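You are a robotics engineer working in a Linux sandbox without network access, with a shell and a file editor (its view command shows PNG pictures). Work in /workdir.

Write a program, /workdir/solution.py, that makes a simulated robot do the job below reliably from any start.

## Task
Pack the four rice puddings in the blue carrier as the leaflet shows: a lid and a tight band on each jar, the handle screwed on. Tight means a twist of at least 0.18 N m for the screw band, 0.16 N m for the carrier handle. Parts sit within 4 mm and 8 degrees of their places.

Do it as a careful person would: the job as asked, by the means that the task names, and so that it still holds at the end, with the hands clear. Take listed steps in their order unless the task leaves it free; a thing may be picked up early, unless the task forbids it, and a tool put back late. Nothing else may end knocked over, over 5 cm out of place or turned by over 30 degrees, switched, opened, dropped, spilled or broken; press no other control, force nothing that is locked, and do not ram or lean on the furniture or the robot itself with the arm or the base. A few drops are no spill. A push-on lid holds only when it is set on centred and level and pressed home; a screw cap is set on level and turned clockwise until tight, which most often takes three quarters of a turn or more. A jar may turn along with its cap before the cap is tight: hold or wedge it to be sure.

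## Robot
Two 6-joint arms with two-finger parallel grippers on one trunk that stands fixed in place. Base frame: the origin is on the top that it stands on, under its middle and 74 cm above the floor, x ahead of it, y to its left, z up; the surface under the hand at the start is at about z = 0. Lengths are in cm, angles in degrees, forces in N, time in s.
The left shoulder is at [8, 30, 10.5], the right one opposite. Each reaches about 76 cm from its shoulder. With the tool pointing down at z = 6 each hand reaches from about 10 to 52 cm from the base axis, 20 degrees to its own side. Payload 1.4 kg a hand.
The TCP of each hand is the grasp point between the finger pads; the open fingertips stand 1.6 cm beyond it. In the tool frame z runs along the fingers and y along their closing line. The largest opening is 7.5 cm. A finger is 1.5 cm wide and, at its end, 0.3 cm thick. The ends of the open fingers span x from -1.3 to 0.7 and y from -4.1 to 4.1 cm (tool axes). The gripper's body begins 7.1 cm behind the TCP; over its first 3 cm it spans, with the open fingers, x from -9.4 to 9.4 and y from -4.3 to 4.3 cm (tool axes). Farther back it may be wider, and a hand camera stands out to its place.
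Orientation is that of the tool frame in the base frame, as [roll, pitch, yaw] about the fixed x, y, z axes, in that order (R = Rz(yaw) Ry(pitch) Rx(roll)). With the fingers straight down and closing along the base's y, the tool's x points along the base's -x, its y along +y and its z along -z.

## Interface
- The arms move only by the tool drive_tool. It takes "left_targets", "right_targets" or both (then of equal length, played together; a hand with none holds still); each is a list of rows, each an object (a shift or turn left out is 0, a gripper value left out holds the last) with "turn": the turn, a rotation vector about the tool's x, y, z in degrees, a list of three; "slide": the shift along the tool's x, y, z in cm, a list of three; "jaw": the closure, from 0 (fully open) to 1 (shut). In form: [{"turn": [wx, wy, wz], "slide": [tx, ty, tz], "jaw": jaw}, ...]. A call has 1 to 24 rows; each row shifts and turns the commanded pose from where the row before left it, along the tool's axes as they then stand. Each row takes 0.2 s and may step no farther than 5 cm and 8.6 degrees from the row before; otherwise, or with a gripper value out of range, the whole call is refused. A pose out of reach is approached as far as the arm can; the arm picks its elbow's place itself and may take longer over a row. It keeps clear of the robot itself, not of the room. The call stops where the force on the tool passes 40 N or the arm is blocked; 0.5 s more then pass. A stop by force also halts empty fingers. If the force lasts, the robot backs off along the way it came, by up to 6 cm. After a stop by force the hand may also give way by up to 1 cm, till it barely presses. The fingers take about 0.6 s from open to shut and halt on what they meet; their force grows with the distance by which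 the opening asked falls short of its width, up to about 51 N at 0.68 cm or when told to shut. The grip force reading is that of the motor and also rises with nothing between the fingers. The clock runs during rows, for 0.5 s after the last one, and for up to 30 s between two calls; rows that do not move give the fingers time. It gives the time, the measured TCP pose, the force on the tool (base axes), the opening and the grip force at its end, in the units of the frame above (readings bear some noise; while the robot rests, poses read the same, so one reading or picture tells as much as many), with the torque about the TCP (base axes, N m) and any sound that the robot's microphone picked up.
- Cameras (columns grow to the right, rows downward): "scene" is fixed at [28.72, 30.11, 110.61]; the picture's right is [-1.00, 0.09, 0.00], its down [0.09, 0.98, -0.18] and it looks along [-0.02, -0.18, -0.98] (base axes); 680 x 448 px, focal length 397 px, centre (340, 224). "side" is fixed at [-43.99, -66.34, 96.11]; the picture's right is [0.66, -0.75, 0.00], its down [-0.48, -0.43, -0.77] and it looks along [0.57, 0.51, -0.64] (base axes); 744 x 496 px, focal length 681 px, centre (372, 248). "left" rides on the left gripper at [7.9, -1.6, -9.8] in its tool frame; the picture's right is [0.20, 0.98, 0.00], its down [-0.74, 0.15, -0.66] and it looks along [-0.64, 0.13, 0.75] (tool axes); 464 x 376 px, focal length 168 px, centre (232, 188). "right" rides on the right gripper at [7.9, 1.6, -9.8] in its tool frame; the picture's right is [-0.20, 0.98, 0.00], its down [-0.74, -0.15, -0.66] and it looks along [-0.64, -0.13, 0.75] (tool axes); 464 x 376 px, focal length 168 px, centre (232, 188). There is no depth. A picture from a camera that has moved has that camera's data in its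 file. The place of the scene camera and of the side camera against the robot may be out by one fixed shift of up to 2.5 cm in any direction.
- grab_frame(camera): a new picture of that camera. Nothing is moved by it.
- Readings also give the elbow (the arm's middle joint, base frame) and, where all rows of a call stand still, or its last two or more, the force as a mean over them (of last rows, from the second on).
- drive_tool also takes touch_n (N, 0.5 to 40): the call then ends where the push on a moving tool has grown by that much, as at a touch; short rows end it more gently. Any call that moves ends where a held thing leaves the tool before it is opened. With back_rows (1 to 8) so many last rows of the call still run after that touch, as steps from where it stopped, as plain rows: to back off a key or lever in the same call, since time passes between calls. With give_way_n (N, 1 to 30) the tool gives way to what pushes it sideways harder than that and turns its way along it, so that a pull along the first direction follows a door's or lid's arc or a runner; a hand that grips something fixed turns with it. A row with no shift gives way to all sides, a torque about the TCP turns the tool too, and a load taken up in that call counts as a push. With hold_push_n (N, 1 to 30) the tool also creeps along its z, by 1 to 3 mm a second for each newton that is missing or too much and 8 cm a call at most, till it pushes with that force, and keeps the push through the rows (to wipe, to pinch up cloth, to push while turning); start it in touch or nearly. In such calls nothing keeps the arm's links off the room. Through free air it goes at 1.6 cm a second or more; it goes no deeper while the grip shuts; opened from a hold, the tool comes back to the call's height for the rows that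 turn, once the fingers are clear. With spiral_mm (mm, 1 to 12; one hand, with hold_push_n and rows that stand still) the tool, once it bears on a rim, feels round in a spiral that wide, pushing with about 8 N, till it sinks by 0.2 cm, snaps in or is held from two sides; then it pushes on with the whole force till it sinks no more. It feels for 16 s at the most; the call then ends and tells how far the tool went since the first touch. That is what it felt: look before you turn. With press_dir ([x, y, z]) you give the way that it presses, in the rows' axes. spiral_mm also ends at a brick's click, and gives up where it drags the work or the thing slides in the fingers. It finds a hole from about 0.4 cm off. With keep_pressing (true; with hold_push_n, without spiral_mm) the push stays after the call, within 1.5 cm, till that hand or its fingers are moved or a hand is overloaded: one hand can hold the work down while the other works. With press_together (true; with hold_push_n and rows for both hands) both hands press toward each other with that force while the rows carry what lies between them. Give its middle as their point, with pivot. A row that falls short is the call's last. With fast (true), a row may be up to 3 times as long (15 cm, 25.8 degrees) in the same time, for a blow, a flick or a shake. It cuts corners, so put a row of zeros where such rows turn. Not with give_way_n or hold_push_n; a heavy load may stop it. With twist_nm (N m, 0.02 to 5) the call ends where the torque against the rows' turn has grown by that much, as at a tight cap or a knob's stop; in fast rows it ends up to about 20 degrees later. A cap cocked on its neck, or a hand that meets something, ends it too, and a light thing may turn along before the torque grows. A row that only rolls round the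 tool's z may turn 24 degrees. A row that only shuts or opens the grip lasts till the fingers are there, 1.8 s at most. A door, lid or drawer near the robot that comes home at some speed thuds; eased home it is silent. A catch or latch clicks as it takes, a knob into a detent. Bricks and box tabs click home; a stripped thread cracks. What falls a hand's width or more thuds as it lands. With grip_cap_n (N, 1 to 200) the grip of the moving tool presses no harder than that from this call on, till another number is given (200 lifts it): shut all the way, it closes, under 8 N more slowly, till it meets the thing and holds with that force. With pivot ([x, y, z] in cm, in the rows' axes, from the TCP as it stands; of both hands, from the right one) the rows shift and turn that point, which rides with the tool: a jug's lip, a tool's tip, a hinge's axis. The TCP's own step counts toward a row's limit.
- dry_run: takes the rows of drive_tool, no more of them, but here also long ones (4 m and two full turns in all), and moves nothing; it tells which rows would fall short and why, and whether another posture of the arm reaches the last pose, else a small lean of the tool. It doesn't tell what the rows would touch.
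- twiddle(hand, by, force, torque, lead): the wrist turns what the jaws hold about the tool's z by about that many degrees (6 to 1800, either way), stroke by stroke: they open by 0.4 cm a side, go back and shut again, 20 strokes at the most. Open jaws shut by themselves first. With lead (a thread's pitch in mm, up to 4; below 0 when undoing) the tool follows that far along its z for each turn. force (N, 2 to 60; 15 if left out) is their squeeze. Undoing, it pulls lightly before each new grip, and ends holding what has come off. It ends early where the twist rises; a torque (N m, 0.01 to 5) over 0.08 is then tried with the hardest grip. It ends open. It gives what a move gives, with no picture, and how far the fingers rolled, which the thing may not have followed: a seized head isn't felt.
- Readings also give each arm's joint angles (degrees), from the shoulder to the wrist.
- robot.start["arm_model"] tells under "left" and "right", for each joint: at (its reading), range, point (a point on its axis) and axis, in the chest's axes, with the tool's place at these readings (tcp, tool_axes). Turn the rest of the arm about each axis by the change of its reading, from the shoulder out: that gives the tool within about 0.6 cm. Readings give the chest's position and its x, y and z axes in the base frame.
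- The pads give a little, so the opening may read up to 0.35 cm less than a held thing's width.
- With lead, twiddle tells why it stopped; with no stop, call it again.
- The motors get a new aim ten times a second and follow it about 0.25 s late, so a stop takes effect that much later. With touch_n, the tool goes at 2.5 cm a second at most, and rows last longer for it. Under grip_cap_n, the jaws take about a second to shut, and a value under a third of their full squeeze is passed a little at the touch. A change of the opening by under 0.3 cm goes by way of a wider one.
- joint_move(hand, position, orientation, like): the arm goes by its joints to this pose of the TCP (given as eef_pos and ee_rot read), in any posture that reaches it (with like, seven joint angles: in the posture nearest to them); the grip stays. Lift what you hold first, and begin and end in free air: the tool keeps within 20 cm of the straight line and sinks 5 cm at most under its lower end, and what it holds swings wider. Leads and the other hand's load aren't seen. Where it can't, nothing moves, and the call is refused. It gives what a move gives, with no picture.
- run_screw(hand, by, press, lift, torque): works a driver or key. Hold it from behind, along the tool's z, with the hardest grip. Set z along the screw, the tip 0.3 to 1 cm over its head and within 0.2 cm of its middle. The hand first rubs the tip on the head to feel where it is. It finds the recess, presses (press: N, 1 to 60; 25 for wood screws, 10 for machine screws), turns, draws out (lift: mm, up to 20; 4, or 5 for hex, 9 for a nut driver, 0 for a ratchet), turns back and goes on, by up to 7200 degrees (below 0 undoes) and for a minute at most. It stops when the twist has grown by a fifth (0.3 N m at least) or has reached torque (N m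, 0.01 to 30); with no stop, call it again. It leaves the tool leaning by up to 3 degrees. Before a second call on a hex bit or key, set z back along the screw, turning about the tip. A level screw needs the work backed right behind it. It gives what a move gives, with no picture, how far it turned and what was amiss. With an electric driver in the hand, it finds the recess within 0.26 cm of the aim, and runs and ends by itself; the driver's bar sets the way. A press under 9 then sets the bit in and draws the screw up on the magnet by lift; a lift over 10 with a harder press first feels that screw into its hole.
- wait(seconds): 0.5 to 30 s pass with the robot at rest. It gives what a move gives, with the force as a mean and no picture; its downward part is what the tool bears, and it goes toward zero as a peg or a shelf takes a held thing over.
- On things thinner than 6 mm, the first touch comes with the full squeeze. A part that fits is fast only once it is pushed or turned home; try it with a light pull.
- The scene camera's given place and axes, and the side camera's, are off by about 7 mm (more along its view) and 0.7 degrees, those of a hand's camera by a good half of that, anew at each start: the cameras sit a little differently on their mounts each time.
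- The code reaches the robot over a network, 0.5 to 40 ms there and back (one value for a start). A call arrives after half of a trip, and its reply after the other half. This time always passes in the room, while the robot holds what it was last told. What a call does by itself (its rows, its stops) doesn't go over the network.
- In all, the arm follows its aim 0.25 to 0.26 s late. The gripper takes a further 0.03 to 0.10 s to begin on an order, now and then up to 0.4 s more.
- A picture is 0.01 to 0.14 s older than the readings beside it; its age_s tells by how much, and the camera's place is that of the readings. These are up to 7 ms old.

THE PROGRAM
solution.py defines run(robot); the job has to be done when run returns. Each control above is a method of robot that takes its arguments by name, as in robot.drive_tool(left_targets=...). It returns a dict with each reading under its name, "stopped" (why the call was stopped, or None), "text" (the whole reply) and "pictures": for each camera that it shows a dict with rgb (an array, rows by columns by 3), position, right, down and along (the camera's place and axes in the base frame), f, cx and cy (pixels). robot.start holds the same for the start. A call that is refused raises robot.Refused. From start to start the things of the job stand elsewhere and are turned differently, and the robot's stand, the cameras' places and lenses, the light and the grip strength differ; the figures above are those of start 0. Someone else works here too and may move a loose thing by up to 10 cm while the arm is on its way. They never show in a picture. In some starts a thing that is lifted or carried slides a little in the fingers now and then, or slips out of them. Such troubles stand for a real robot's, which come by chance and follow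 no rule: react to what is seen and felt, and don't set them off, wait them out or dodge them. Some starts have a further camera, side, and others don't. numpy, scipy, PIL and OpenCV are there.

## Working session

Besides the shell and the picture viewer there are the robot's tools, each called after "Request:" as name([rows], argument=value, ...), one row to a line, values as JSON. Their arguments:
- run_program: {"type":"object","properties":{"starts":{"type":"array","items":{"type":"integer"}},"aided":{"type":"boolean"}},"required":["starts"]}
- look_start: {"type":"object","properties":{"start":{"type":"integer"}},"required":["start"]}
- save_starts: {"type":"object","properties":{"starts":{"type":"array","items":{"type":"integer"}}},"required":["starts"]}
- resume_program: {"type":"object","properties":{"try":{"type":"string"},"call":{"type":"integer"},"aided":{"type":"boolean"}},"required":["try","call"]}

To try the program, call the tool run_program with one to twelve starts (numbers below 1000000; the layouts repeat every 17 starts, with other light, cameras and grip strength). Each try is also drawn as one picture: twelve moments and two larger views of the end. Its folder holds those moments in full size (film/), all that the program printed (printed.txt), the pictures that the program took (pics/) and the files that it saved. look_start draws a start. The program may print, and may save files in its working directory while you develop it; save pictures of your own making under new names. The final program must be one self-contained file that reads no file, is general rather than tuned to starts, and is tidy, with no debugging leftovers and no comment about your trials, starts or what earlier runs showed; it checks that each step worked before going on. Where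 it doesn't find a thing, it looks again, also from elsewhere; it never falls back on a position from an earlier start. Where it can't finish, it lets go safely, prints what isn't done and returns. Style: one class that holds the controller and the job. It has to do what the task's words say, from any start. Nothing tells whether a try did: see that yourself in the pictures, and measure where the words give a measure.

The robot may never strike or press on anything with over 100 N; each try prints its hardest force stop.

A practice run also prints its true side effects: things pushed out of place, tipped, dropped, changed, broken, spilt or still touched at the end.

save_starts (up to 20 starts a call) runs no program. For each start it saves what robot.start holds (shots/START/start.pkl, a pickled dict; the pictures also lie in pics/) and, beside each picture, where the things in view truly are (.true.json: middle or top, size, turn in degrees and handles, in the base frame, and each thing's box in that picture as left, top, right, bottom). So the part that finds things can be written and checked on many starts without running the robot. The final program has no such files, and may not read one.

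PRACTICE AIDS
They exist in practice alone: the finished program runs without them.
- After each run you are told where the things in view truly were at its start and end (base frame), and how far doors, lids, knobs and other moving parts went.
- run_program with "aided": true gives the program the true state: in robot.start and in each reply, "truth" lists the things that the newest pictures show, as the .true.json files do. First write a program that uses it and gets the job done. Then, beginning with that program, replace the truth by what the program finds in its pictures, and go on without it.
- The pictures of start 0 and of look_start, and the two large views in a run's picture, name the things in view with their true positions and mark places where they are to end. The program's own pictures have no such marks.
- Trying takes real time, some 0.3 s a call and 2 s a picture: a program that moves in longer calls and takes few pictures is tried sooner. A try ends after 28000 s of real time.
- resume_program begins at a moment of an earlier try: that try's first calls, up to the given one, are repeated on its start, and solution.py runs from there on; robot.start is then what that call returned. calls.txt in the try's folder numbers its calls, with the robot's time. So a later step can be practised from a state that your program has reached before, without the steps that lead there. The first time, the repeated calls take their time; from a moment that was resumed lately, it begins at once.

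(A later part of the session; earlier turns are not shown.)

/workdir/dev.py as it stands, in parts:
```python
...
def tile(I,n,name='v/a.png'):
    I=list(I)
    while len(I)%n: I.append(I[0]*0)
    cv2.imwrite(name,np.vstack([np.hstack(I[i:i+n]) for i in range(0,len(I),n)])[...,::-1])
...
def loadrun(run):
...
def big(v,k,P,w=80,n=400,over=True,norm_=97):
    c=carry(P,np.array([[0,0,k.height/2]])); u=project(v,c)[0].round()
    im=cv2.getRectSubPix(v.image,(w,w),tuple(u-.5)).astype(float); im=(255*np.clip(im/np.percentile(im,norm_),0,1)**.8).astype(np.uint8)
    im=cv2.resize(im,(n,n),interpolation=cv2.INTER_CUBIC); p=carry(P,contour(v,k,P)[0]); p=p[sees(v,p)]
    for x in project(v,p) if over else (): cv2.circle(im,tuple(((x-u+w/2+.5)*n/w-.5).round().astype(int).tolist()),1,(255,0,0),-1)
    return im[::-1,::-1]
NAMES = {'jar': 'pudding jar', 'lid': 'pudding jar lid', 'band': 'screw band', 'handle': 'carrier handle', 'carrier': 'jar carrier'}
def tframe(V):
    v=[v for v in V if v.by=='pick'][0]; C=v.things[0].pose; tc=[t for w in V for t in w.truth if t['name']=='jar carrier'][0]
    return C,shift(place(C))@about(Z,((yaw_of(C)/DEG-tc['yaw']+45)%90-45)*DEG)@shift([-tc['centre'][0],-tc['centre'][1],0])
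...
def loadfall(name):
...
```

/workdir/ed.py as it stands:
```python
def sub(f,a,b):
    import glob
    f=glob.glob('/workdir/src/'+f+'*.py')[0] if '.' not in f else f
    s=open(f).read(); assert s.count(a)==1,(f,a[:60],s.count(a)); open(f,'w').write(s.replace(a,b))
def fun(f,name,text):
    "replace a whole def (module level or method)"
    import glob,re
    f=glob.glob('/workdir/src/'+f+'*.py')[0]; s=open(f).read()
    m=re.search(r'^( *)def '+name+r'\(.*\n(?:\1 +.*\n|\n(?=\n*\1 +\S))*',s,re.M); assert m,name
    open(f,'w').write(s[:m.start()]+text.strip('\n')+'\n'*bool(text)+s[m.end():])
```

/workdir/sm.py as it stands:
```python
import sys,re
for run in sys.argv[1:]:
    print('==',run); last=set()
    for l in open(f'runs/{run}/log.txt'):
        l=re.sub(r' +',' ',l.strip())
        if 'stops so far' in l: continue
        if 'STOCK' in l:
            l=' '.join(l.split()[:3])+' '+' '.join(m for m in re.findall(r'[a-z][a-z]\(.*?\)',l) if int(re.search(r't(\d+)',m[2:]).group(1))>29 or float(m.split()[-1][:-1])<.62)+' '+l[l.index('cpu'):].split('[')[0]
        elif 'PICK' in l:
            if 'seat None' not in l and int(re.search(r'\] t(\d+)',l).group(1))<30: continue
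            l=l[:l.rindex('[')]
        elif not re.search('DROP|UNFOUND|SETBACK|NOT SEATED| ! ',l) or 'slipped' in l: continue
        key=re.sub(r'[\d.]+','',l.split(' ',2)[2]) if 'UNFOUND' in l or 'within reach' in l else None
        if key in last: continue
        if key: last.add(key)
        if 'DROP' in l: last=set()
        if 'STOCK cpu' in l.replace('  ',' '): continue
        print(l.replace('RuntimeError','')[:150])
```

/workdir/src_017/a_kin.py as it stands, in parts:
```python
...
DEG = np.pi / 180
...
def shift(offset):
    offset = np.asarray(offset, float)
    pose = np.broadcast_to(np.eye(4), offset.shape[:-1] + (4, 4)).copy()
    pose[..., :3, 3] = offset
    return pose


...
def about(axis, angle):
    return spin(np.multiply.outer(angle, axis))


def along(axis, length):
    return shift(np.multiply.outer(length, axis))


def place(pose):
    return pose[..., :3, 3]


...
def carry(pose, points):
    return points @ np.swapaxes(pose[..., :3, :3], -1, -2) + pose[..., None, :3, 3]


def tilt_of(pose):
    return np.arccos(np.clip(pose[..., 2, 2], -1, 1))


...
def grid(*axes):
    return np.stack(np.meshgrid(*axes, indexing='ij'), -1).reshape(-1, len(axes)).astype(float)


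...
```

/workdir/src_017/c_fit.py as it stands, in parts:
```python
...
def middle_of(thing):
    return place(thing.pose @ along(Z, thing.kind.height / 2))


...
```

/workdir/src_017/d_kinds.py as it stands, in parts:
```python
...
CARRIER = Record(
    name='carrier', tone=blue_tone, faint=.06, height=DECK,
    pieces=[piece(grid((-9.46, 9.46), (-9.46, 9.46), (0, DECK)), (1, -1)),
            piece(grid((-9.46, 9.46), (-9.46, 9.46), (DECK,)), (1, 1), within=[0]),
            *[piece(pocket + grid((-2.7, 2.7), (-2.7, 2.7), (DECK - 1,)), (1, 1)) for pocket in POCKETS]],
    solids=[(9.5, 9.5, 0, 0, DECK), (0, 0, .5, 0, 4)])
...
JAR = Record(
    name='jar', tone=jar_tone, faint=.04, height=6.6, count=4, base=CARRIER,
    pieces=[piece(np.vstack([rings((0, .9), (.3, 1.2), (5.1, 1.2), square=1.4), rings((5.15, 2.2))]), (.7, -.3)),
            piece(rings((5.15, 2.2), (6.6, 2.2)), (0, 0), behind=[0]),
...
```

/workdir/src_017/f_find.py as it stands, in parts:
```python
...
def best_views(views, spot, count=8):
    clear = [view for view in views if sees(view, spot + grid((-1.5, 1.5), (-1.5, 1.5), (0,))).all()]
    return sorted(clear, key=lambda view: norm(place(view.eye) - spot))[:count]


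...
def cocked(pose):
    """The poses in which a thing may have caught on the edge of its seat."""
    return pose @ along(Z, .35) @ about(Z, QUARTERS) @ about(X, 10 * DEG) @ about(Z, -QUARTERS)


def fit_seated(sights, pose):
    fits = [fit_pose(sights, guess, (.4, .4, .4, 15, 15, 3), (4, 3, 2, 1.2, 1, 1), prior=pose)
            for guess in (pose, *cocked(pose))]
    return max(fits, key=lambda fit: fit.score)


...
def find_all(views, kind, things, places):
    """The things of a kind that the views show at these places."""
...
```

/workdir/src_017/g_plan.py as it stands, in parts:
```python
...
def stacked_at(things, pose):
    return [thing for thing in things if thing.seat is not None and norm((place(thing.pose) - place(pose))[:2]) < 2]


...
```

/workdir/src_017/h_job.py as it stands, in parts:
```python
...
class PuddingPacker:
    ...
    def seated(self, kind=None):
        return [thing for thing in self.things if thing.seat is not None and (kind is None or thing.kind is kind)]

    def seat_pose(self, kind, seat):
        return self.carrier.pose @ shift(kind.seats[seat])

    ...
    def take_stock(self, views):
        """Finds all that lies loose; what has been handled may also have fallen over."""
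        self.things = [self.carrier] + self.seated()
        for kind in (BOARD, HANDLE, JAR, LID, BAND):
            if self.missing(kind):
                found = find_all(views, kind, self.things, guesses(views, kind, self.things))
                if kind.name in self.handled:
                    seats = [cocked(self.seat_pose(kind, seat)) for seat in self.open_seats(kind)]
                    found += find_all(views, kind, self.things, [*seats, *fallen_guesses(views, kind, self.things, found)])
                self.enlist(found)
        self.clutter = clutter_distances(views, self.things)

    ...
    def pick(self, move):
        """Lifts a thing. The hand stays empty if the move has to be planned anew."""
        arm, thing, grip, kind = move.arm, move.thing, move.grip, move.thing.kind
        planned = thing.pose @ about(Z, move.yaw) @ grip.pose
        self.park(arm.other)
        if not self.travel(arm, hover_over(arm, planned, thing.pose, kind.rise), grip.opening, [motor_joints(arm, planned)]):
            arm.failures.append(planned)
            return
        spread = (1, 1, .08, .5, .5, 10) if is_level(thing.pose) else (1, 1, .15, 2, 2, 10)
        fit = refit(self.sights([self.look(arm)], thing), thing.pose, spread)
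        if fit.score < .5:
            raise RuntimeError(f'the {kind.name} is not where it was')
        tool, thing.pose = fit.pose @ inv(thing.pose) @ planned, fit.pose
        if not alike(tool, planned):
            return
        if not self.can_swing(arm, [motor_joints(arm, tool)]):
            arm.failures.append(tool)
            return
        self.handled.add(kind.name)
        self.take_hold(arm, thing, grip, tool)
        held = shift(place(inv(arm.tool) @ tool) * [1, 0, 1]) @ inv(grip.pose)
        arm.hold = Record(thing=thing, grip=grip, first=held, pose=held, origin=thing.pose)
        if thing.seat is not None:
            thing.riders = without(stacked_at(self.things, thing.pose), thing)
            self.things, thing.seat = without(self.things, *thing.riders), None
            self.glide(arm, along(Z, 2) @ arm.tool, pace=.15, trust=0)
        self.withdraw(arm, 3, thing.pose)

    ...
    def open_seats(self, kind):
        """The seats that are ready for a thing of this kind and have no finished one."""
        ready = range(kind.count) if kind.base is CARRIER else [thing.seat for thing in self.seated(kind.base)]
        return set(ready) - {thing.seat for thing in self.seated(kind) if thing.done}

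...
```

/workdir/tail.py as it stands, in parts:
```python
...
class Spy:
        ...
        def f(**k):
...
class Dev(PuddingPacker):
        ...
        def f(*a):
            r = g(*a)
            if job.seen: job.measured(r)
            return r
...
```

```bash
cd /workdir && python sm.py 017_start21 017_start26 017_start23 017_start34 017_start33 017_start27
```

```text
== 017_start21
122 #92 DROP at row 9 [46.26 35.14 6.83]
128 #92 ! ['stopped in row 15 (left hand): the held thing left the tool; the commanded pose is now t
162 #128 STOCK ja(44,15 t38 0.75) cpu 28 
162 #128 PICK jar left lean 45 cost 3.0 [43.57 14.97 2.55] t38 seat 2 [43.94 12.65 1. ] t0 
336 #235 DROP at row 9 [ 51.48 -21.92 4.95]
376 #271 STOCK li(46,2 t160 0.64) cpu 9 
376 #271 UNFOUND lid [46.22 2.27 1.1 ] tilt 180 yaw 159.0
421 #297 ! ['heard: thud', 'stopped in row 20 (right hand): the held thing left the tool; the command
457 #333 STOCK li(48,5 t140 0.72) cpu 10 
457 #333 PICK lid right lean -97 cost 14.4 [48.32 5.19 2.23] t140 seat None [ 15.46 -12.97 1.97] t75 
477 #336 SETBACK ('the lid is not where it was')
514 #372 STOCK li(48,5 t145 0.72) cpu 10 
514 #372 PICK lid right lean -112 cost 15.2 [48.21 5.07 2.23] t145 seat None [28.77 -9.8 2.97] t75 
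686 #478 DROP at row 1 [16.46 10.62 4.81]
904 #612 PICK band right lean 26 cost 5.4 [ 44.12 -27.27 1.01] t0 seat None [ 16. -18. 0.] t0 
1018 #686 DROP at row 7 [31.62 2.21 13.28]
1022 #686 ! ['heard: thud']
1057 #722 STOCK ha(39,11 t54 0.77) cpu 7 
1057 #722 PICK handle left lean 48 cost 3.3 [38.76 10.84 3.83] t54 seat 0 [38.59 16.36 2.7 ] t0 
== 017_start26
129 #92 DROP at row 1 [42.57 24.38 6.99]
339 #239 ! ['stopped in row 8 (left hand): the held thing left the tool; the commanded pose is now th
398 #284 DROP at row 8 [18.77 -8.22 5.26]
541 #396 DROP at row 13 [ 47.33 -30.75 5.6 ]
964 #652 DROP at row 11 [50.22 -5.58 12.73]
== 017_start23
160 #115 DROP at row 12 [29.02 12.31 6.32]
165 #115 SETBACK ('the right hand was stopped on its way')
416 #301 DROP at row 6 [ 24.46 -48.15 6.45]
420 #301 ! ['heard: thud']
498 #364 DROP at row 18 [ 41.36 -50.11 5.05]
506 #364 ! ['heard: thud']
871 #588 DROP at row 13 [ 31.41 -47.71 14.46]
877 #588 ! ['heard: thud']
912 #624 STOCK ha(43,-22 t72 0.74) cpu 8 
912 #624 PICK handle right lean -65 cost 8.4 [ 43.3 -22.04 1.42] t72 seat None [ 16. -18. 0.] t0 
930 #631 SETBACK ('there is no way to set the handle down as it is held')
== 017_start34
93 #81 STOCK ha(34,-32 t87 0.66) cpu 18 
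211 #155 DROP at row 6 [38.5 41.21 7.09]
251 #191 STOCK ha(34,-32 t86 0.65) ja(31,26 t90 0.67) cpu 29 
251 #191 PICK jar left lean -45 cost 10.1 [31.29 26.1 3.14] t90 seat None [22. 45. 1.] t0 
414 #296 DROP at row 3 [ 40.72 -23.82 6.56]
453 #332 STOCK ha(34,-32 t86 0.65) cpu 9 
766 #518 DROP at row 10 [ 15.05 -18.21 4.16]
809 #554 STOCK ha(34,-32 t86 0.62) ba(32,-0 t166 0.67) cpu 10 
809 #554 PICK band right lean -136 cost 22.6 [31.5 -0.33 2.12] t166 seat None [ 25.03 -23.21 3.76] t97 
850 #573 PICK band right lean 90 cost 14.0 [ 25.03 -23.2 3.68] t90 seat None [ 25.42 -11.6 2.67] t39 
858 #576 SETBACK ('the band is not where it was')
895 #612 STOCK ha(34,-32 t86 0.64) ba(26,-27 t180 0.68) cpu 9 
895 #612 PICK band right lean -136 cost 22.6 [ 25.5 -26.64 2.6 ] t180 seat None [ 15.53 -45.64 2.76] t97 
913 #615 PICK band left lean -136 cost 22.5 [ 26.15 -25.94 2.61] t180 seat None [21.87 39.78 3.76] t97 
953 #637 PICK band left lean 90 cost 14.0 [21.87 39.79 3.68] t90 seat None [34.56 36.12 2.67] t39 
1053 #697 PICK handle right lean 100 cost 17.5 [ 34.22 -31.99 1.65] t86 seat None [ 29.82 -21.73 2.59] t89 
1070 #709 DROP at row 12 [ 33.46 -35.69 5.07]
1110 #745 STOCK ha(26,-28 t91 0.69) cpu 9 
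1110 #745 PICK handle right lean 80 cost 9.1 [ 26.17 -28.03 2.34] t91 seat None [25. -9. 1.] t0 
== 017_start33
151 #113 DROP at row 17 [29.78 32.37 7.37]
193 #149 STOCK ja(30,17 t84 0.67) cpu 28 
270 #188 PICK jar left lean -40 cost 9.1 [29.77 16.96 2.43] t84 seat None [28. 30. 1.] t0 
274 #191 PICK jar left lean -40 cost 9.1 [29.68 16.96 2.44] t84 seat None [28. 30. 1.] t0 
450 #320 DROP at row 3 [ 16.35 -23.03 5.75]
694 #476 DROP at row 8 [ 31.35 -41.82 4.82]
700 #476 ! ['heard: thud']
936 #617 DROP at row 16 [ 33.16 -30.01 14.64]
980 #653 STOCK ha(21,1 t93 0.81) cpu 8 
980 #653 PICK handle left lean 80 cost 7.0 [20.84 0.98 4.24] t93 seat None [ 16. -21. 0.] t0 
== 017_start27
184 #133 DROP at row 3 [29.3 43.91 7.33]
325 #237 DROP at row 10 [ 43.06 -14.3 6.25]
366 #273 STOCK li(35,5 t30 0.83) cpu 10 
366 #273 PICK lid left lean 34 cost 2.2 [35.36 5.02 3.72] t30 seat 1 [31.05 9.6 7. ] t0 
739 #496 DROP at row 8 [ 28.72 -36.31 5.75]
880 #589 DROP at row 10 [ 32.93 -43.29 13.35]
```

```bash
cd /workdir && cat src/d_kinds.py src/g_plan.py
```

```text
# --------------------------------------------------------------------------------------- things

def piece(corners, sides, behind=(), within=(), above=-np.inf, below=np.inf):
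    """The hull of some corners as a piece of a thing.

    Its sides say how surely the thing's colour is (+) or isn't (-) inside and outside its outline.
    The outline counts only where it is not behind, and is within, the pieces with these numbers,
    and for an eye above and below these heights.
    """
    return Record(corners=corners, sides=sides, behind=behind, within=within, above=above, below=below)


def rings(*levels, square=0.0):
    """Corners on circles given as (height, radius), or on squares with corners of that radius."""
    angles = (np.arange(32) + .5) * np.pi / 16
    circle = np.c_[np.cos(angles), np.sin(angles), 0 * angles]
    return np.vstack([radius * circle + square * np.sign(circle) + height * Z for height, radius in levels])


def ramp(value, low, high):
    return np.clip((value - low) / (high - low), 0, 1)


def blue_tone(red, blue):
    return ramp(blue - red, .08, .25) * ramp(blue, .02, .1)


def cream_tone(red, blue):
    return ramp(blue, -.07, -.12) * ramp(blue, -.33, -.25) * ramp(red, -.03, .02) * ramp(red, .23, .17)


def jar_tone(red, blue):
    """Cream as it looks in the shade, too."""
    return ramp(blue, -.05, -.1) * ramp(blue, -.45, -.33) * ramp(red, -.03, .02) * ramp(red, .26, .19)


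def mint_tone(red, blue):
    return ramp(red, -.04, -.12) * ramp(blue, .13, .07)


def brown_tone(red, blue):
    return ramp(red + .8 * blue, 0, .1) * ramp(red, .15, .28) * ramp(red + 2.5 * blue, .05, -.15)


def grey_tone(red, blue):
    return ramp(blue, -.3, -.2) * ramp(red, -.11, -.04) * ramp(red, .23, .15)


def board_tone(red, blue):
    return ramp(red, .06, .1) * ramp(red, .29, .22) * ramp(blue, -.15, -.22)


def grip(height, lean, width, cost=0.0, pad=(.25, 0, 1.6), yaw=0, final=True):
    """A way to hold a thing: this point of the pads lies on its axis, and the tool leans from that axis.

    A grip that isn't final serves only to move or turn the thing over, not to seat it.
    """
    return Record(pose=along(Z, height) @ about(Z, yaw * DEG) @ about(Y, (180 - lean) * DEG) @ shift(np.negative(pad)),
                  lean=lean, width=width, opening=min(width + (2.2 if height > 1 else 1.75), 7.45),
                  cost=cost + min(((lean - 20) / 20) ** 2, 2), final=final)


# Each kind has: tone and faint (its colour, and the contrast of its edges), pieces (its shape for
# the eye), solids (half length, half width, corner radius, bottom, top: its shape for the hand),
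# grips and yaws (how it can be held), squeeze (the jaws' force), rise (the way out for the fingers),
# tumbles (its tilts after a fall; it may be laid down at the first), footing (the edge on which it rocks, and how far it safely may),
# base and seats (what it goes on, and where), entry (the height at
# which it meets a seat), and pitch and travel (of its thread).
DECK = 2.7
POCKETS = grid((-4.6, 4.6), (-4.6, 4.6), (1,))
ANY_YAW, QUARTERS = np.arange(0, 360, 15) * DEG, np.arange(0, 360, 90) * DEG
CARRIER = Record(
    name='carrier', tone=blue_tone, faint=.06, height=DECK,
    pieces=[piece(grid((-9.46, 9.46), (-9.46, 9.46), (0, DECK)), (1, -1)),
            piece(grid((-9.46, 9.46), (-9.46, 9.46), (DECK,)), (1, 1), within=[0]),
            *[piece(pocket + grid((-2.7, 2.7), (-2.7, 2.7), (DECK - 1,)), (1, 1)) for pocket in POCKETS]],
    solids=[(9.5, 9.5, 0, 0, DECK), (0, 0, .5, 0, 4)])
BOARD = Record(
    name='board', tone=board_tone, faint=.04, height=1.0, count=2,
    pieces=[piece(grid((-14, 14), (-13, 13), (1,)), (.7, -.3))],
    solids=[(14, 13, 0, -1, .8)])
JAR = Record(
    name='jar', tone=jar_tone, faint=.04, height=6.6, count=4, base=CARRIER,
    pieces=[piece(np.vstack([rings((0, .9), (.3, 1.2), (5.1, 1.2), square=1.4), rings((5.15, 2.2))]), (.7, -.3)),
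            piece(rings((5.15, 2.2), (6.6, 2.2)), (0, 0), behind=[0]),
            piece(rings((5.15, 2.2), (6.6, 2.2)), (0, 0), within=[0], above=5.3),
            piece(rings((6.6, 1.9)), (0, 0), above=6.6),
            piece(rings((5.3, 1.78)), (0, 0), within=[3], above=6.6),
            piece(rings((5.1, 1.2), square=1.4), (0, 0), behind=[1], within=[0], above=5.1)],
    solids=[(1.4, 1.4, 1.2, 0, 5.1), (0, 0, 2.2, 4, 6.6)],
    grips=[grip(2.3 + abs(lean) / 100, lean, 5.2) for lean in (-50, -45, -40, -30, -20, -10, 0, 10, 20, 28, 36, 45, 55)]
    + [grip(3.4, lean, 5.2, 1, (-.1, 0, .8)) for lean in (-105, -90, -75, -65, -55, 55, 65, 75, 90, 105)]
    + [grip(3.2, lean, 6.3, 3, (-.1, 0, .8), yaw=45) for lean in (-105, -90, -75, -65, -55, 45, 55, 65, 75, 90, 105)],
    yaws=QUARTERS, rolls=(0, 45), squeeze=45, rise=5.5, tumbles=(90, 55, 25), footing=(2.3, 26),
    seats=POCKETS, entry=1.7, pitch=0, travel=0)
LID = Record(
    name='lid', tone=mint_tone, faint=.05, height=2.2, count=4, base=JAR,
    pieces=[piece(rings((.75, 2.25), (.92, 2.25), (1, 2.15)), (.8, -.8), behind=[1], above=.8),
            piece(rings((1, .69), (2.1, .64), (2.2, .52)), (.8, 0), above=.8),
            piece(rings((0, 1.5), (.25, 1.75), (.6, 1.8)), (.8, -.7), below=.8),
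            piece(rings((.6, 2.2), (.92, 2.25)), (0, -.8), behind=[2], below=.8)],
    solids=[(0, 0, 2.25, 0, 1), (0, 0, .65, 0, 2.2)],
    grips=[grip(1.25 + abs(lean) / 130, lean, 1.3) for lean in (0, 10, 18, 26, 34)]
    + [grip(.78, lean, 4.5, 2, (0, 0, 1.1), final=False) for lean in (-140, -112, -97, 97, 120, 145, 170)],
    yaws=ANY_YAW, rolls=(0,), squeeze=20, rise=3.5, tumbles=(143, 110, 65, 30, 0), footing=(1.5, 75),
    seats=POCKETS + 6 * Z, entry=.6, pitch=0, travel=0)
BAND = Record(
    name='band', tone=grey_tone, faint=.08, height=1.6, count=4, base=LID,
    pieces=[piece(rings((0, 2.69), (1.45, 2.62), (1.6, 2.55)), (.3, -.2)),
            piece(rings((1.6, 2.55)), (.7, 0), within=[0], above=1.6),
            piece(rings((1.6, 1.62)), (0, .7), above=1.6),
            piece(rings((0, 2.3)), (0, .5), below=0),
            piece(rings((1.45, 1.62)), (0, .5), within=[3], below=0)],
    solids=[(0, 0, 2.65, 0, 1.6)],
    grips=[grip(.35 + abs(lean) / 130, lean, 5.25) for lean in (0, 10, 18, 26, 34)]
    + [grip(.8, lean, 5.25, 2, (pad, 0, 1.35), final=False) for lean, pad in ((-136, .25), (-90, 0), (90, 0), (148.5, -.25))],
    yaws=ANY_YAW, rolls=(0,), squeeze=30, rise=4.0, tumbles=(90, 180, 140, 35, 0), footing=(2.65, 55),
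    seats=POCKETS + 5.7 * Z, entry=.9, pitch=.33, travel=.42)
HANDLE = Record(
    name='handle', tone=brown_tone, faint=.08, height=12.2, count=1, base=CARRIER,
    pieces=[piece(rings((0, 1.38), (1.6, 1.38), (2.05, .95)), (.7, -.4), behind=[1, 2]),
            piece(rings((2.05, .95), (8.9, .95)), (.7, -.4), behind=[0, 2]),
            piece(rings((8.9, .95), (10.1, 1.78), (11.45, 1.78), (12.2, 1.05)), (.7, -.4), behind=[1]),
            piece(rings((1.6, 1.38)), (.5, .5), behind=[1, 2], within=[0], above=1.6)],
    solids=[(0, 0, 1.4, 0, 2), (0, 0, 1, 0, 10), (0, 0, 1.8, 9.4, 12.2)],
    grips=[grip(10.85, lean, 3.6, pad=(-.4, 0, .2)) for lean in (5, 15, 24, 32, 40)]
    + [grip(10.85, lean, 3.6, pad=(-.3, 0, .6), final=lean < 50) for lean in (48, 56, 64, 72, 80, 90)]
    + [grip(height, lean, 2.0, pad=(-.1, 0, .85), final=False)
       for height, lean in ((7.3, -105), (7.3, -90), (7.3, -75), (7.3, -65), (6.5, 73), (4.4, 73), (4.4, 85), (4.4, 100),
                            (6.5, 110), (6.5, 130))],
    yaws=ANY_YAW, rolls=(0,), squeeze=40, rise=4.0, tumbles=(89, 115, 70, 45, 20), footing=(1.35, 4),
    seats=DECK * Z[None], entry=.8, pitch=.15, travel=.5)
PARTS = JAR, LID, BAND, HANDLE


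def is_part(thing):
    return any(thing.kind is kind for kind in PARTS)


def corners_of(kind):
    return np.vstack([each.corners for each in kind.pieces])


def shown_kind(thing):
    """A thing's kind, less what a pocket hides of it."""
    if thing.seat is None:
        return thing.kind
    floor = [-np.inf, -np.inf, DECK - thing.kind.seats[0, 2]]
    pieces = [Record(**{**vars(each), 'corners': np.maximum(each.corners, floor)}) for each in thing.kind.pieces]
    return Record(**{**vars(thing.kind), 'pieces': pieces})


# ------------------------------------------------------------------------------------- planning

STRETCHED = -36 * DEG
TABLE_AND_TRUNK = (200, 200, 0, -50, -.2), (0, 0, 5.2, 0, 9), (0, 0, 3.6, 0, 14), (0, 0, 2.3, 0, 90)


def room_around(arm, things, clutter):
    """What an arm has to keep clear of."""
    solids = [(np.eye(4), solid) for solid in TABLE_AND_TRUNK]
    solids += [(thing.pose, solid) for thing in things for solid in thing.kind.solids]
    solids += [(thing.pose @ along(Y, peg), (0, 0, .4, 0, 2)) for thing in things if thing.kind is BOARD for peg in (-9, 9)]
    solids += [(shift(centre), (0, 0, radius + 2, -radius - 2, radius + 2))
               for centre, radius in zip(*arm_balls(arm.other, arm.other.parked, 4)) if not .2 < radius < 1.7]
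    solids += [(arm.other.base, (0, 0, 4.5, -11, 5))]
    solids += [(each.base, (3.6, 10, 0, -11, -10)) for each in (arm, arm.other)]
    poses, sizes = (np.array(column, np.float32) for column in zip(*solids))
    return Record(poses=poses, sizes=sizes, clutter=clutter)


def distances(room, points):
    """How far each point lies from the nearest solid."""
    flat = points.reshape(-1, 3).astype(np.float32)
    nearest = np.full(len(flat), 12, np.float32)
    for pose, (length, width, radius, bottom, top) in zip(room.poses, room.sizes):
        x, y, z = ((flat - place(pose)) @ pose[:3, :3]).T
        x, y = abs(x) - length, abs(y) - width
        side = np.sqrt(x.clip(0) ** 2 + y.clip(0) ** 2) + np.maximum(x, y).clip(None, 0) - radius
        level = np.maximum(bottom - z, z - top)
        gap = np.sqrt(side.clip(0) ** 2 + level.clip(0) ** 2) + np.maximum(side, level).clip(None, 0)
        nearest = np.minimum(nearest, gap)
    return nearest.reshape(points.shape[:-1])


def clutter_at(room, points):
    cells = (points - np.r_[TABLE_LOW, 0]) / CLUTTER_CELL - .5
    return map_coordinates(room.clutter, np.moveaxis(cells, -1, 0), order=1, mode='nearest')


def own_gap(joints, gap):
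    """How near the hand comes to its own arm's pedestal and upper link."""
    frames, balls = link_frames(joints), hand_balls(gap)
    centres = carry(frames[..., 6, :, :], balls[..., :3])
    upper = carry(inv(frames[..., 1, :, :]), centres)
    nearest = np.minimum(np.hypot(norm(centres[..., :2], axis=-1), (centres[..., 2] - 1.5).clip(0)) - 4.4,
                         np.hypot(norm(upper[..., :2], axis=-1), upper[..., 2].clip(None, 0)) - 2.7)
    return (nearest - balls[..., 3]).min(-1)


def crowding(room, arm, joints, gap, margin, load=None):
    """For a list of postures: the narrowest gap, and a cost for all that is nearer than the margin."""
    centres, radii = arm_balls(arm, joints, gap)
    centres, radii = centres[:, :-3], (radii + .7 * (radii > 1))[:-3]
    if load is not None:
        centres, radii = np.hstack([centres, carry(true_tool(arm, joints), load)]), np.r_[radii, 0 * load[:, 0]]
    own = np.minimum(own_gap(joints, gap) - .5, own_gap(joints + arm.errors[ZEROS], gap))
    worst = np.sort(distances(room, centres) - radii, axis=1)[:, :12]
    clear, pinch = (clutter_at(room, centres) - radii).min(1), clutter_at(room, centres[:, [0, len(FINGER_BALLS)]].mean(1))
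    soft = (1 - clear).clip(0) ** 2 / 4 + 4 * (1.5 - pinch).clip(0, 2) ** 2 + (1.7 - own / 1.5).clip(0) ** 2
    return np.minimum(worst[:, 0], own), ((1 - worst / margin).clip(0) ** 2).sum(1) + soft


def joint_path(arm, postures):
    """A dense path of motor poses from an arm's aim through some postures."""
    postures = [solve_joints(arm.aim), *postures]
    legs = [np.linspace(a, b, 2 + int(abs(a - b).max() / (.1 * DEG)))[1:] for a, b in zip(postures, postures[1:])]
    return np.concatenate([[arm.aim], tool_frame(np.vstack(legs))])


def rows_along(path, pace, most=np.inf):
    """Rows that follow a dense path in even steps; at a pace of 1 they are nearly as long as a row may be."""
    steps = step_of(inv(path[:-1]) @ path[1:])
    run = np.r_[0, np.cumsum(np.maximum(norm(steps[:, :3], axis=1) / 4.4, norm(steps[:, 3:], axis=1) / (7.8 * DEG)))]
    marks = np.searchsorted(run, np.linspace(0, run[-1], int(min(1 + run[-1] / pace, most)), endpoint=False))
    poses = path[np.r_[marks, -1]]
    return [{'slide': step[:3].tolist(), 'turn': (step[3:] / DEG).tolist()} for step in step_of(inv(poses[:-1]) @ poses[1:])]


def way_out(pose):
    """The direction in which a thing that lies so is lifted."""
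    return pose[:3, 2] if tilt_of(pose) < 45 * DEG else Z


def tool_costs(room, arm, tools, gaps, lift):
    """How awkward each tool pose is, along with the way up from it; infinite if it can't be done."""
    costs = np.where(carry(tools, hand_balls(4)[:, :3])[..., 2].min(-1) > 0, 0, np.inf)
    for offset in (0 * lift, lift):
        able = np.isfinite(costs)
        joints = motor_joints(arm, shift(offset) @ tools[able])
        spare = joint_room(joints) / DEG
        more = np.where(spare > 1, (1 - spare / 10).clip(0) ** 2, np.inf)
        more += .15 * joints[:, 5] ** 2 + (joints[:, 2] / DEG / 25 + .6).clip(None, 0) ** 2
        if (spare > 1).any():
            narrowest, cost = crowding(room, arm, joints[spare > 1], (gaps * able)[able][spare > 1], 1.0)
            more[spare > 1] += np.where(narrowest > .2, cost, np.inf)
        costs[able] += more
    return costs


def grip_choices(room, arm, kind, poses):
    """For each of a kind's grips, its cost and its best yaw at a thing that lies so."""
    tools = poses[..., None, None, :, :] @ about(Z, kind.yaws) @ np.array([[each.pose] for each in kind.grips])
    costs = tool_costs(room, arm, tools, np.array([[each.opening] for each in kind.grips]), 2 * Z)
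    for failed in arm.failures:
        costs += 4 * np.exp(-norm(step_of(inv(failed) @ tools) / [3, 3, 3, .5, .5, .5], axis=-1) ** 2)
    return costs.min(-1), kind.yaws[costs.argmin(-1)]


def raised(arm, tool, offset):
    """The joints for a shifted tool, leaning outward as far as the wrist needs; None if out of reach."""
    sideways = unit(np.cross(place(tool) - place(arm.base), Z))
    leans = np.r_[0:50:2, -2:-30:-2] * DEG
    joints = motor_joints(arm, shift(place(tool) + offset) @ about(sideways, leans) @ shift(-place(tool)) @ tool)
    return next(iter(joints[joint_room(joints) > .5 * DEG]), None)


def hover_over(arm, tool, pose, rise):
    """The joints for a hand that is about to grip a thing: above it, and drawn back along the fingers."""
    up = way_out(pose)
    back = up - tool[:3, 2]
    return raised(arm, tool, rise * back / max(back @ up, 1))


def ladder(arm, joints):
    """A posture, and those that raise its tool rung by rung."""
    rungs, tool = [joints], true_tool(arm, joints)
    while len(rungs) < 8 and (higher := raised(arm, tool, 3 * len(rungs) * Z)) is not None:
        rungs.append(higher)
    return rungs


def find_paths(room, arm, goal, gap, load=None, upright=None):
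    """Ways to a posture, the best first: up, across and down. A load's upright axis is kept near the vertical."""
    ups, downs, found = ladder(arm, arm.joints), ladder(arm, goal), []
    ways = grid(range(len(ups)), range(len(downs)), (0, -7, 7, -14, 14)).astype(int)
    efforts = abs(ways) @ (.8, .8, .35)
    for effort, (up, down, bulge) in zip(np.sort(efforts), ways[efforts.argsort()]):
        if len(found) > 25 or (len(found) > 5 and effort > min(cost for cost, _ in found)):
            break
        middle = true_tool(arm, (ups[up] + downs[down]) / 2)
        middle = raised(arm, middle, bulge * unit((place(middle) - place(arm.base)) * [1, 1, 0]))
        path = [joints for joints in (*ups[:up + 1], middle, *downs[down::-1]) if joints is not None]
        legs = [np.linspace(a, b, 2 + int(abs(a - b).max() / (3 * DEG)))[1:] for a, b in zip(path, path[1:])]
        dense = np.vstack([arm.joints, *legs])
        narrowest, costs = crowding(room, arm, dense, gap, 2.5, load)
        if upright is not None:
            tilts = np.arccos(true_tool(arm, dense)[:, 2, :3] @ upright * .9999) / DEG
            costs += ((tilts - max(10, tilts[0], tilts[-1])).clip(0) / 12) ** 2
        if narrowest.min() > min(narrowest[0], narrowest[-1], 1) - .7:
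            found.append((costs[1:-1].sum() + 100 * (.5 - narrowest[1:-1]).clip(0).sum() + effort, path[1:]))
    return [path for _, path in sorted(found, key=lambda way: way[0])]


def longest_stroke(room, arm, axis, holding, gap):
    """The yaws, falling, over which a hand can turn clockwise round an upright axis in this grip."""
    yaws = np.arange(360, 0, -5) * DEG
    joints = motor_joints(arm, axis @ about(Z, yaws) @ holding)
    able = (joint_room(joints) > 2 * DEG) & (abs(joints[:, 5]) < 100 * DEG) & (joints[:, 2] > STRETCHED + 2 * DEG)
    if able.any():
        able[able] = crowding(room, arm, joints[able], gap, 1.0)[0] > .5
    order = np.roll(np.arange(len(yaws)), -able.argmin())
    runs = [run[able[run]] for run in np.split(order, np.flatnonzero(~able[order]))]
    return np.unwrap(yaws[max(runs, key=len)])[:37]


def free_spots(room, things, arm):
    """Level, empty places in an arm's reach, where a thing can be set down to grip it anew."""
    spots = []
    for spot in grid(np.arange(16, 47, 3), np.arange(-45, 46, 3), (0,)):
        outside = board_edge(spot, things)[0]
        spot = spot + (outside < 0) * Z
        around = spot + grid((-3, 0, 3), (-3, 0, 3), (1.5,))
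        if abs(outside) > 4.5 and 18 < norm(spot - place(arm.base)) < 55 and all(norm(spot - other) > 5.5 for other in spots):
            if distances(room, around).min() > 1.6 and clutter_at(room, around).min() > 4:
                spots.append(spot)
    return spots


def set_downs(arm, kind, spot):
    """Ways to leave a thing at a spot: each is a pose of rest, with the poses of release and their costs.

    What is let go aslant on an edge rights itself; it may also be laid on its side.
    """
    away, (edge, steepest) = spot - place(arm.base), kind.footing
    level = shift(spot) @ about(Z, np.arctan2(away[1], away[0]))
    yaws, shares = np.vstack([(0, 0), grid(QUARTERS, (.35, .7, 1))]).T
    aslant = about(Z, yaws) @ along(X, edge) @ about(Y, shares * steepest * DEG) @ along(X, -edge)
    aslant = along(Z, -carry(aslant, corners_of(kind))[..., 2].min(1)) @ aslant
    for roll in kind.rolls:
        rest = level @ about(Z, roll * DEG)
        yield rest, rest @ aslant, 4 * shares + 2 * (shares > 0)
    for yaw, roll in grid((-110, 110, -60, 60), kind.rolls):
        poses = level @ [tumbled(kind, yaw, kind.tumbles[0] + more, roll) for more in (0, 7)]
        yield poses[0], poses, np.array([3.0, 4.0]) + 2 * (abs(yaw) < 90)


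def stacked_at(things, pose):
    return [thing for thing in things if thing.seat is not None and norm((place(thing.pose) - place(pose))[:2]) < 2]


def without(things, *left_out):
    return [thing for thing in things if not any(thing is each for each in left_out)]


def choose_move(arms, things, clutter, movers, targets):
    """The best move of one of the movers to one of the targets, or to a spot from where it can go on.

    With no targets, any spot where it stands upright will do.
    """
    kind = movers[0].kind
    extra = np.array([each.cost for each in kind.grips])

    def choices(arm, poses, *ignored):
        return grip_choices(room_around(arm, without(things, *ignored), clutter), arm, kind, poses)

    def cheapest(picks, places):
        moves = [Record(cost=costs.min(), arm=arm, thing=thing, grip=kind.grips[costs.argmin()], yaw=yaws[costs.argmin()], goal=goal)
                 for arm, thing, (pick_costs, yaws) in picks for hand, goal, place_costs in places if hand is arm
                 for costs in [pick_costs + place_costs + extra]]
        return min(moves, key=lambda move: move.cost, default=Record(cost=np.inf))

    def surcharge(arm, pose):
        """Jars go to the far pockets first, so that they needn't be carried over each other."""
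        nearness = .12 * max(0, 48 - norm(place(pose) - place(arm.base))) * (kind is JAR)
        return np.where([each.final for each in kind.grips], nearness, np.inf)

    picks = [(arm, thing, choices(arm, thing.pose, thing, *stacked_at(things, thing.pose))) for arm in arms for thing in movers]
    seats = [(arm, Record(seat=seat, pose=pose), surcharge(arm, pose) + choices(arm, pose @ along(Z, kind.travel), *stacked_at(things, pose))[0])
             for arm in arms for seat, pose in targets.items()]
    move = cheapest(picks, seats)
    for arm in arms:
        easiest = min((costs + extra).min() for hand, _, (costs, _) in picks if hand is arm)
        for spot in free_spots(room_around(arm, things, clutter), things, arm):
            for rest, poses, costs in set_downs(arm, kind, spot) if easiest + 7 < move.cost else ():
                onward = cheapest([(hand, None, choices(hand, rest)) for hand in arms], seats).cost + 4
                onward = min(onward, 14) if not is_level(rest) else onward if targets else 4
                if easiest + onward + costs.min() < move.cost:
                    stops = [(arm, Record(seat=None, pose=pose, rest=rest), own + cost + onward)
                             for pose, own, cost in zip(poses, choices(arm, poses)[0], costs)]
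                    move = min(move, cheapest(picks, stops), key=lambda move: move.cost)
    return move if move.cost < 45 else None
```

```bash
cd /workdir && grep -l "fall/" t*.py; ls fall; cat t30.py | head -30; cat t36.py
```

```text
t30.py
t36.py
21_128_jar.pkl
21_128_jar.stock
23_328_lid.pkl
23_328_lid.stock
23_539_band.pkl
23_733_handle.pkl
24_212_jar.pkl
24_259_jar.pkl
24_420_lid.pkl
24_420_lid.stock
24_763_band.pkl
24_763_band.stock
24_955_band.pkl
24_955_band.stock
26_128_jar.pkl
26_366_lid.pkl
26_366_lid.stock
26_422_lid.pkl
26_599_band.pkl
26_599_band.stock
26_829_handle.pkl
26_862_handle.pkl
26_862_handle.stock
31_751_handle.pkl
32_210_jar.pkl
32_354_lid.pkl
32_354_lid.stock
32_440_lid.pkl
32_698_band.pkl
32_698_band.stock
32_803_handle.pkl
33_149_jar.pkl
33_689_handle.pkl
33_689_handle.stock
33_755_handle.pkl
from dev import *
cases={'016_start21':[(128,'jar')],'016_start23':[(328,'lid'),(539,'band'),(733,'handle')],'016_start31':[(751,'handle')],
'016_start24':[(212,'jar'),(259,'jar'),(420,'lid'),(763,'band'),(955,'band')],'016_start26':[(128,'jar'),(366,'lid'),(422,'lid'),(599,'band'),(829,'handle'),(862,'handle')],
'016_start32':[(210,'jar'),(354,'lid'),(440,'lid'),(698,'band'),(803,'handle')],'016_start33':[(149,'jar'),(689,'handle'),(755,'handle')]}
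for run,L in cases.items():
    A,V=loadrun(run); C,G=tframe(V)
    for n,k in L:
        W=[v for v in V if v.n<=n][-22:]; assert all(v.by in('tour','<listcomp>') for v in W),[v.by for v in W]
        T={(t['name'],tuple(np.round(t['centre']))):t for v in W for t in v.truth}
        T=[dict(t,c=carry(G,np.array([t['centre']]))[0]) for t in T.values()]
        nxt=[v for v in V if v.n>n][0]
        pickle.dump(dict(arms=[dict(name=a.name,errors=a.errors,mount=a.mount,white=a.white) for a in A],views=[dict(arm=v.arm.name,image=v.image,focal=v.focal,centre=v.centre,joints=v.joints,play=v.play,gap=v.gap) for v in W],
            things=[(t.kind.name,t.pose,t.seat) for t in nxt.things],truth=T,kind=k,G=G),open(f'fall/{run[-2:]}_{n}_{k}.pkl','wb'))
from dev import *
for name in sys.argv[1:]:
    job,V,T,kind=loadfall(name); t0=time.time()
    cache=f'fall/{name}.stock'
    if os.path.exists(cache):
        th,job.clutter=pickle.load(open(cache,'rb')); job.things=[Record(**dict(t,kind=KIND[t['kind']])) for t in th]; job.carrier=job.things[0]
    else:
        job.take_stock(V); pickle.dump(([dict(vars(t),kind=t.kind.name) for t in job.things],job.clutter),open(cache,'wb'))
        print(name,'phantoms',{k.name:np.round([max([f.score for f in find_all(V,k,job.things,[cocked(job.seat_pose(k,s))])]+[0]) for s in job.open_seats(k)],2) for k in PARTS if job.open_seats(k)})
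    out=[]
    def pick(m):
        out.append('%s %s l%d c%.0f t%.0f->%s t%.0f'%(m.thing.kind.name,m.arm.name[0],m.grip.lean,m.cost,tilt_of(m.thing.pose)/DEG,m.goal.seat if m.goal.seat is not None else place(m.goal.pose)[:2].round(),tilt_of(m.goal.pose)/DEG))
        t=m.thing; t.stray=False
        if t.seat is not None: t.riders=without(stacked_at(job.things,t.pose),t); job.things=without(job.things,*t.riders); t.seat=None
        if m.goal.seat is None: t.pose=m.goal.rest
        else: job.seat(t,m.goal.seat,0); t.done=True
    job.pick=pick; t0=time.time()
    odd=max([t for t in job.loose() if t.kind is kind],key=lambda t:(t.stray,tilt_of(t.pose)))
    try:
        for i in range(9):
            if not any(t.kind is kind for t in job.loose()) or not(job.open_seats(kind) or odd.stray): break
            job.bring(kind)
    except RuntimeError as e: out.append('FAIL')
    print(name,'%.0fs'%(time.time()-t0),'; '.join(out),flush=True)
```

```bash
cd /workdir && cat > t40.py <<'E'
"t40.py RUN n kind [n kind ...]: store a survey as a fall case"
from dev import *
run=sys.argv[1]; A,V=loadrun(run); C,G=tframe(V)
for n,k in zip(map(int,sys.argv[2::2]),sys.argv[3::2]):
    W=[v for v in V if v.n<=n][-22:]; assert all(v.by in('tour','<listcomp>') for v in W),[v.by for v in W]
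    T={(t['name'],tuple(np.round(t['centre']))):t for v in W for t in v.truth}
    T=[dict(t,c=carry(G,np.array([t['centre']]))[0]) for t in T.values()]
    nxt=[v for v in V if v.n>n][0]
    pickle.dump(dict(arms=[dict(name=a.name,errors=a.errors,mount=a.mount,white=a.white) for a in A],views=[dict(arm=v.arm.name,image=v.image,focal=v.focal,centre=v.centre,joints=v.joints,play=v.play,gap=v.gap) for v in W],
        things=[(t.kind.name,t.pose,t.seat) for t in nxt.things],truth=T,kind=k,G=G),open(f'fall/{run[1:3]}{run.split("start")[1]}_{n}_{k}.pkl','wb'))
E
python t40.py 017_start24 607 band; cat > t41.py <<'E'
from dev import *
job,V,T,kind=loadfall(sys.argv[1]); t=max([t for t in T if t['name']==NAMES[kind.name]],key=lambda t:t['tilt']+3*t['c'][2]); print(t['c'],t['tilt'])
P=shift(t['c'])@along(Z,-kind.height/2)
tile([big(v,kind,P,70,300,over=False) for v in best_views(V,t['c'])],4)
E
python t41.py 1724_607_band
```

```text
[42.45 18.31  8.1 ] 37
```

View /workdir/v/a.png

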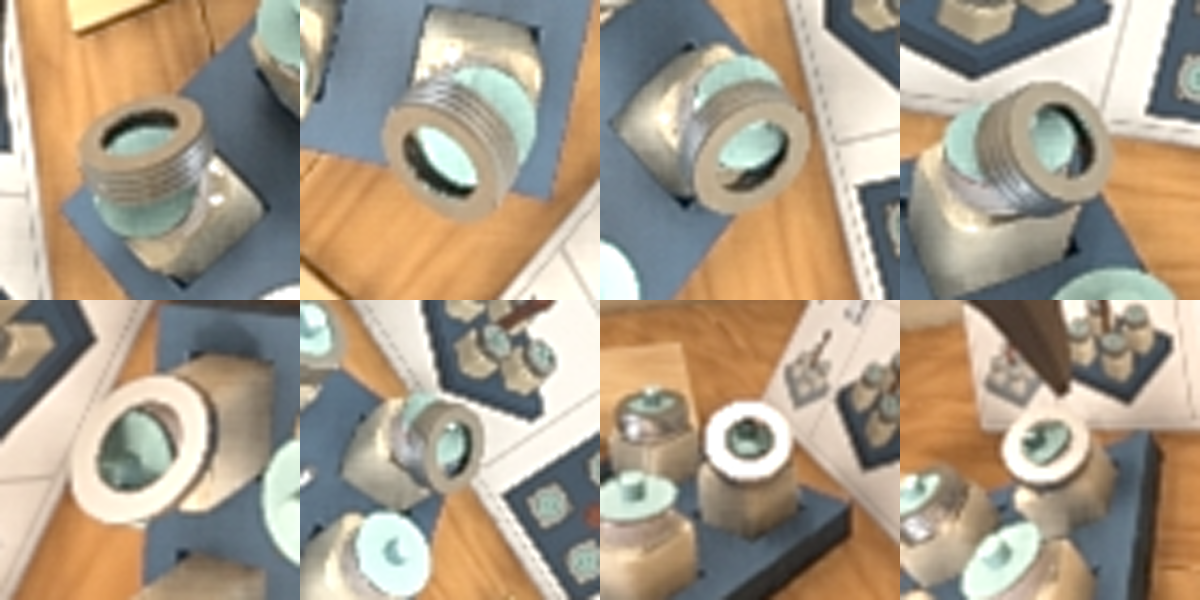

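```bash
cd /workdir && python - <<'E'
from ed import *
sub('f',"""def fit_seated(sights""","""def perched(kind, jar):
    \"\"\"The poses in which a lid or a band may hang aslant or lie upside down on top of a jar.\"\"\"
    yaws, tilts = grid(np.arange(0, 360, 45), (35, 165)).T * DEG
    return (shift(place(jar.pose) + 7.2 * Z) @ about(Z, yaws) @ along(X, 2.2 * np.sin(tilts)) @ about(Y, tilts)
            @ along(Z, -kind.height / 2))


def fit_seated(sights""")
E
cat > t42.py <<'E'
from dev import *
for name in sys.argv[1:]:
    job,V,T,kind=loadfall(name); t0=time.time(); job.things=[job.carrier]+job.seated(); out=[]
    for jar in job.seated(JAR):
        F=find_all(V,kind,job.things,[perched(kind,jar)])
        out.append(''.join(t.kind.name[0] for t in stacked_at(job.things,jar.pose))+':'+' '.join('%.2f t%.0f %s'%(f.score,tilt_of(f.pose)/DEG,middle_of(f)-place(jar.pose)) for f in F))
    print(name,'%.0fs'%(time.time()-t0),out)
E
python t42.py 1724_607_band $(ls fall | grep -E "^[0-9]{2}_.*(band|lid).pkl" | sed 's/.pkl//')
```

```text
1724_607_band 3s ['jlb:0.76 t3 [0.05 0.01 6.29]', 'jl:', 'j:0.80 t37 [-0.26 -1.3   7.12]', 'jl:']
23_328_lid 2s ['jl:0.81 t5 [0.07 0.01 7.35]', 'jl:0.83 t2 [ 0.13 -0.02  7.3 ]', 'jl:0.82 t4 [-0.04 -0.07  7.31]', 'j:']
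23_539_band 3s ['jl:', 'jl:', 'jl:', 'j:']
24_420_lid 2s ['j:', 'j:', 'j:', 'j:']
24_763_band 2s ['jlb:0.69 t13 [-0.11 -0.08  6.77]', 'jl:', 'jl:', 'j:']
24_955_band 2s ['jlb:0.71 t5 [-0.02  0.03  6.38]', 'jlb:0.74 t2 [-0.07  0.02  6.42]', 'jl:', 'j:']
26_366_lid 2s ['j:', 'jl:0.80 t3 [-0.01 -0.09  7.26]', 'jl:0.80 t5 [0.03 0.02 7.25]', 'j:']
26_422_lid 2s ['jl:0.77 t2 [0.11 0.06 7.28]', 'jl:0.79 t3 [-0.01 -0.07  7.31]', 'jl:0.77 t4 [0.01 0.01 7.25]', 'j:']
26_599_band 3s ['jl:', 'jl:', 'jl:', 'j:']
32_354_lid 2s ['j:', 'j:', 'jl:0.80 t2 [ 0.09 -0.03  7.24]', 'jl:0.79 t3 [ 0.01 -0.02  7.28]']
32_440_lid 2s ['jl:0.79 t13 [ 0.02 -0.14  7.66]', 'j:', 'jl:0.75 t3 [ 0.1  -0.04  7.22]', 'jl:0.81 t4 [0.03 0.   7.28]']
32_698_band 3s ['jlb:0.73 t1 [-0.04  0.04  6.42]', 'j:', 'jl:', 'jlb:0.72 t4 [0.   0.04 6.44]']
```

```bash
cd /workdir && python - <<'E'
from ed import *
sub('h',"""                    seats = [cocked(self.seat_pose(kind, seat)) for seat in self.open_seats(kind)]
""","""                    seats = [cocked(self.seat_pose(kind, seat)) for seat in self.open_seats(kind)]
                    seats += [perched(kind, jar) for jar in self.seated(JAR) if kind.base is not CARRIER]
""")
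sub('h',"""        if fit.score < .5:
            raise RuntimeError(f'the {kind.name} is not where it was')
""","""        if fit.share < .3:
            fit.pose = thing.pose
        elif fit.score < .5:
            raise RuntimeError(f'the {kind.name} is not where it was')
""")
E
awk '$1>=1220 && $1<=1305' runs/017_start32/log.txt | cut -c1-170 | head -24
grep -h "  carrier" runs/01[457]_start*/log.txt | awk '{print $4, $5}' | sort -n | head -12
```

```text
1221 #847     low cmd 2.60 [-0.1  -0.37  1.83] F [0.8, 1.8, -2.2]
1222 #848     low cmd 2.10 [-0.01 -0.23  1.71] F [1.2, 1.5, -1.7]
1224 #849     low cmd 1.71 [ 0.03 -0.13  1.41] F [0.5, 0.9, -2.2]
1224 #850     low cmd 1.41 [ 0.05 -0.1   1.27] F [1.4, 2.8, -2.1]
1225 #851     low cmd 1.00 [ 0.   -0.01  1.1 ] F [2.2, 1.8, -2.2]
1226 #852     low cmd 0.40 [-0.02 -0.03  0.57] F [4.7, 6.2, -1.2]
1228 #853     low cmd -0.45 [0.03 0.03 0.04] F [-0.8, 0.3, -2.1]
1228 #853   lower True
1231 #856   measure jar 0.84 n86 [ 0.03 -0.16 -0.13] tilt 2.6 TRUE d[-0.02  0.15  0.14] z4.3 tilt 0 yaw -99.0
1231 #856 PICK jar left lean 20 cost 3.0 [ 16. -12.   0.] t0 seat 3 [33.   21.14  1.  ] t0 [-78.  27.  -1.  42.   2.  -4.]
1239 #861   measure jar 0.57 n266 [ 0.17 -0.07  0.02] tilt 0.1 TRUE d[-0.36  0.23 -0.02] z3.3 tilt 0 yaw -76.0
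1245 #865   grip 5.17 41.6 [ 0.05  0.06 -0.03]
1252 #869   hold 0.68 n267 [-0.19 -0.    0.11] [-0.2  0.5  0.5] gap 5.17 tilt 1.3 TRUE d[ 0.   -0.05  0.03] z8.7 tilt 1 yaw -98.0
1252 #869 SETBACK RuntimeError('the carrier is not where it was')
1259 #873   hold 0.67 n265 [ 0.05 -0.03 -0.29] [-0.7  3.   0.3] gap 5.17 tilt 4.1 TRUE d[-0.3  -0.04  0.44] z7.4 tilt 1 yaw 15.0
1261 #874     low cmd 1.60 [-0.31 -0.22  1.26] F [-0.2, 0.9, -0.8]
1262 #875     low cmd 1.10 [-0.14 -0.04  1.01] F [0.3, 0.1, -1.6]
1263 #876     low cmd 1.01 [-0.17 -0.05  0.86] F [-0.2, 0.7, -2.4]
1264 #877     low cmd 0.86 [-0.07 -0.    0.84] F [-0.4, -0.6, -1.5]
1266 #878     low cmd -0.45 [ 0.09  0.03 -0.29] F [-0.5, 0.5, 0.8]
1266 #878   lower True
1304 #916   carrier 0.72 n3780 [ 0.05  0.02 -0.01] 0.4 [([36.5, 15.9, 2.0], -98.0)]
1304 #916   measure band 0.74 n498 [ 0.06 -0.01 -0.11] tilt 1.2 TRUE d[0.05 0.12 0.02] z7.4 tilt 0 yaw 23.0
1304 #916   measure jar 0.70 n964 [-0.03 -0.07 -0.02] tilt 0.5 TRUE d[0.08 0.06 0.02] z4.3 tilt 0 yaw 172.0
0.48 n312
0.52 n415
0.53 n429
0.53 n755
0.54 n613
0.56 n413
0.56 n660
0.56 n703
0.57 n636
0.57 n639
0.57 n776
0.57 n865
```

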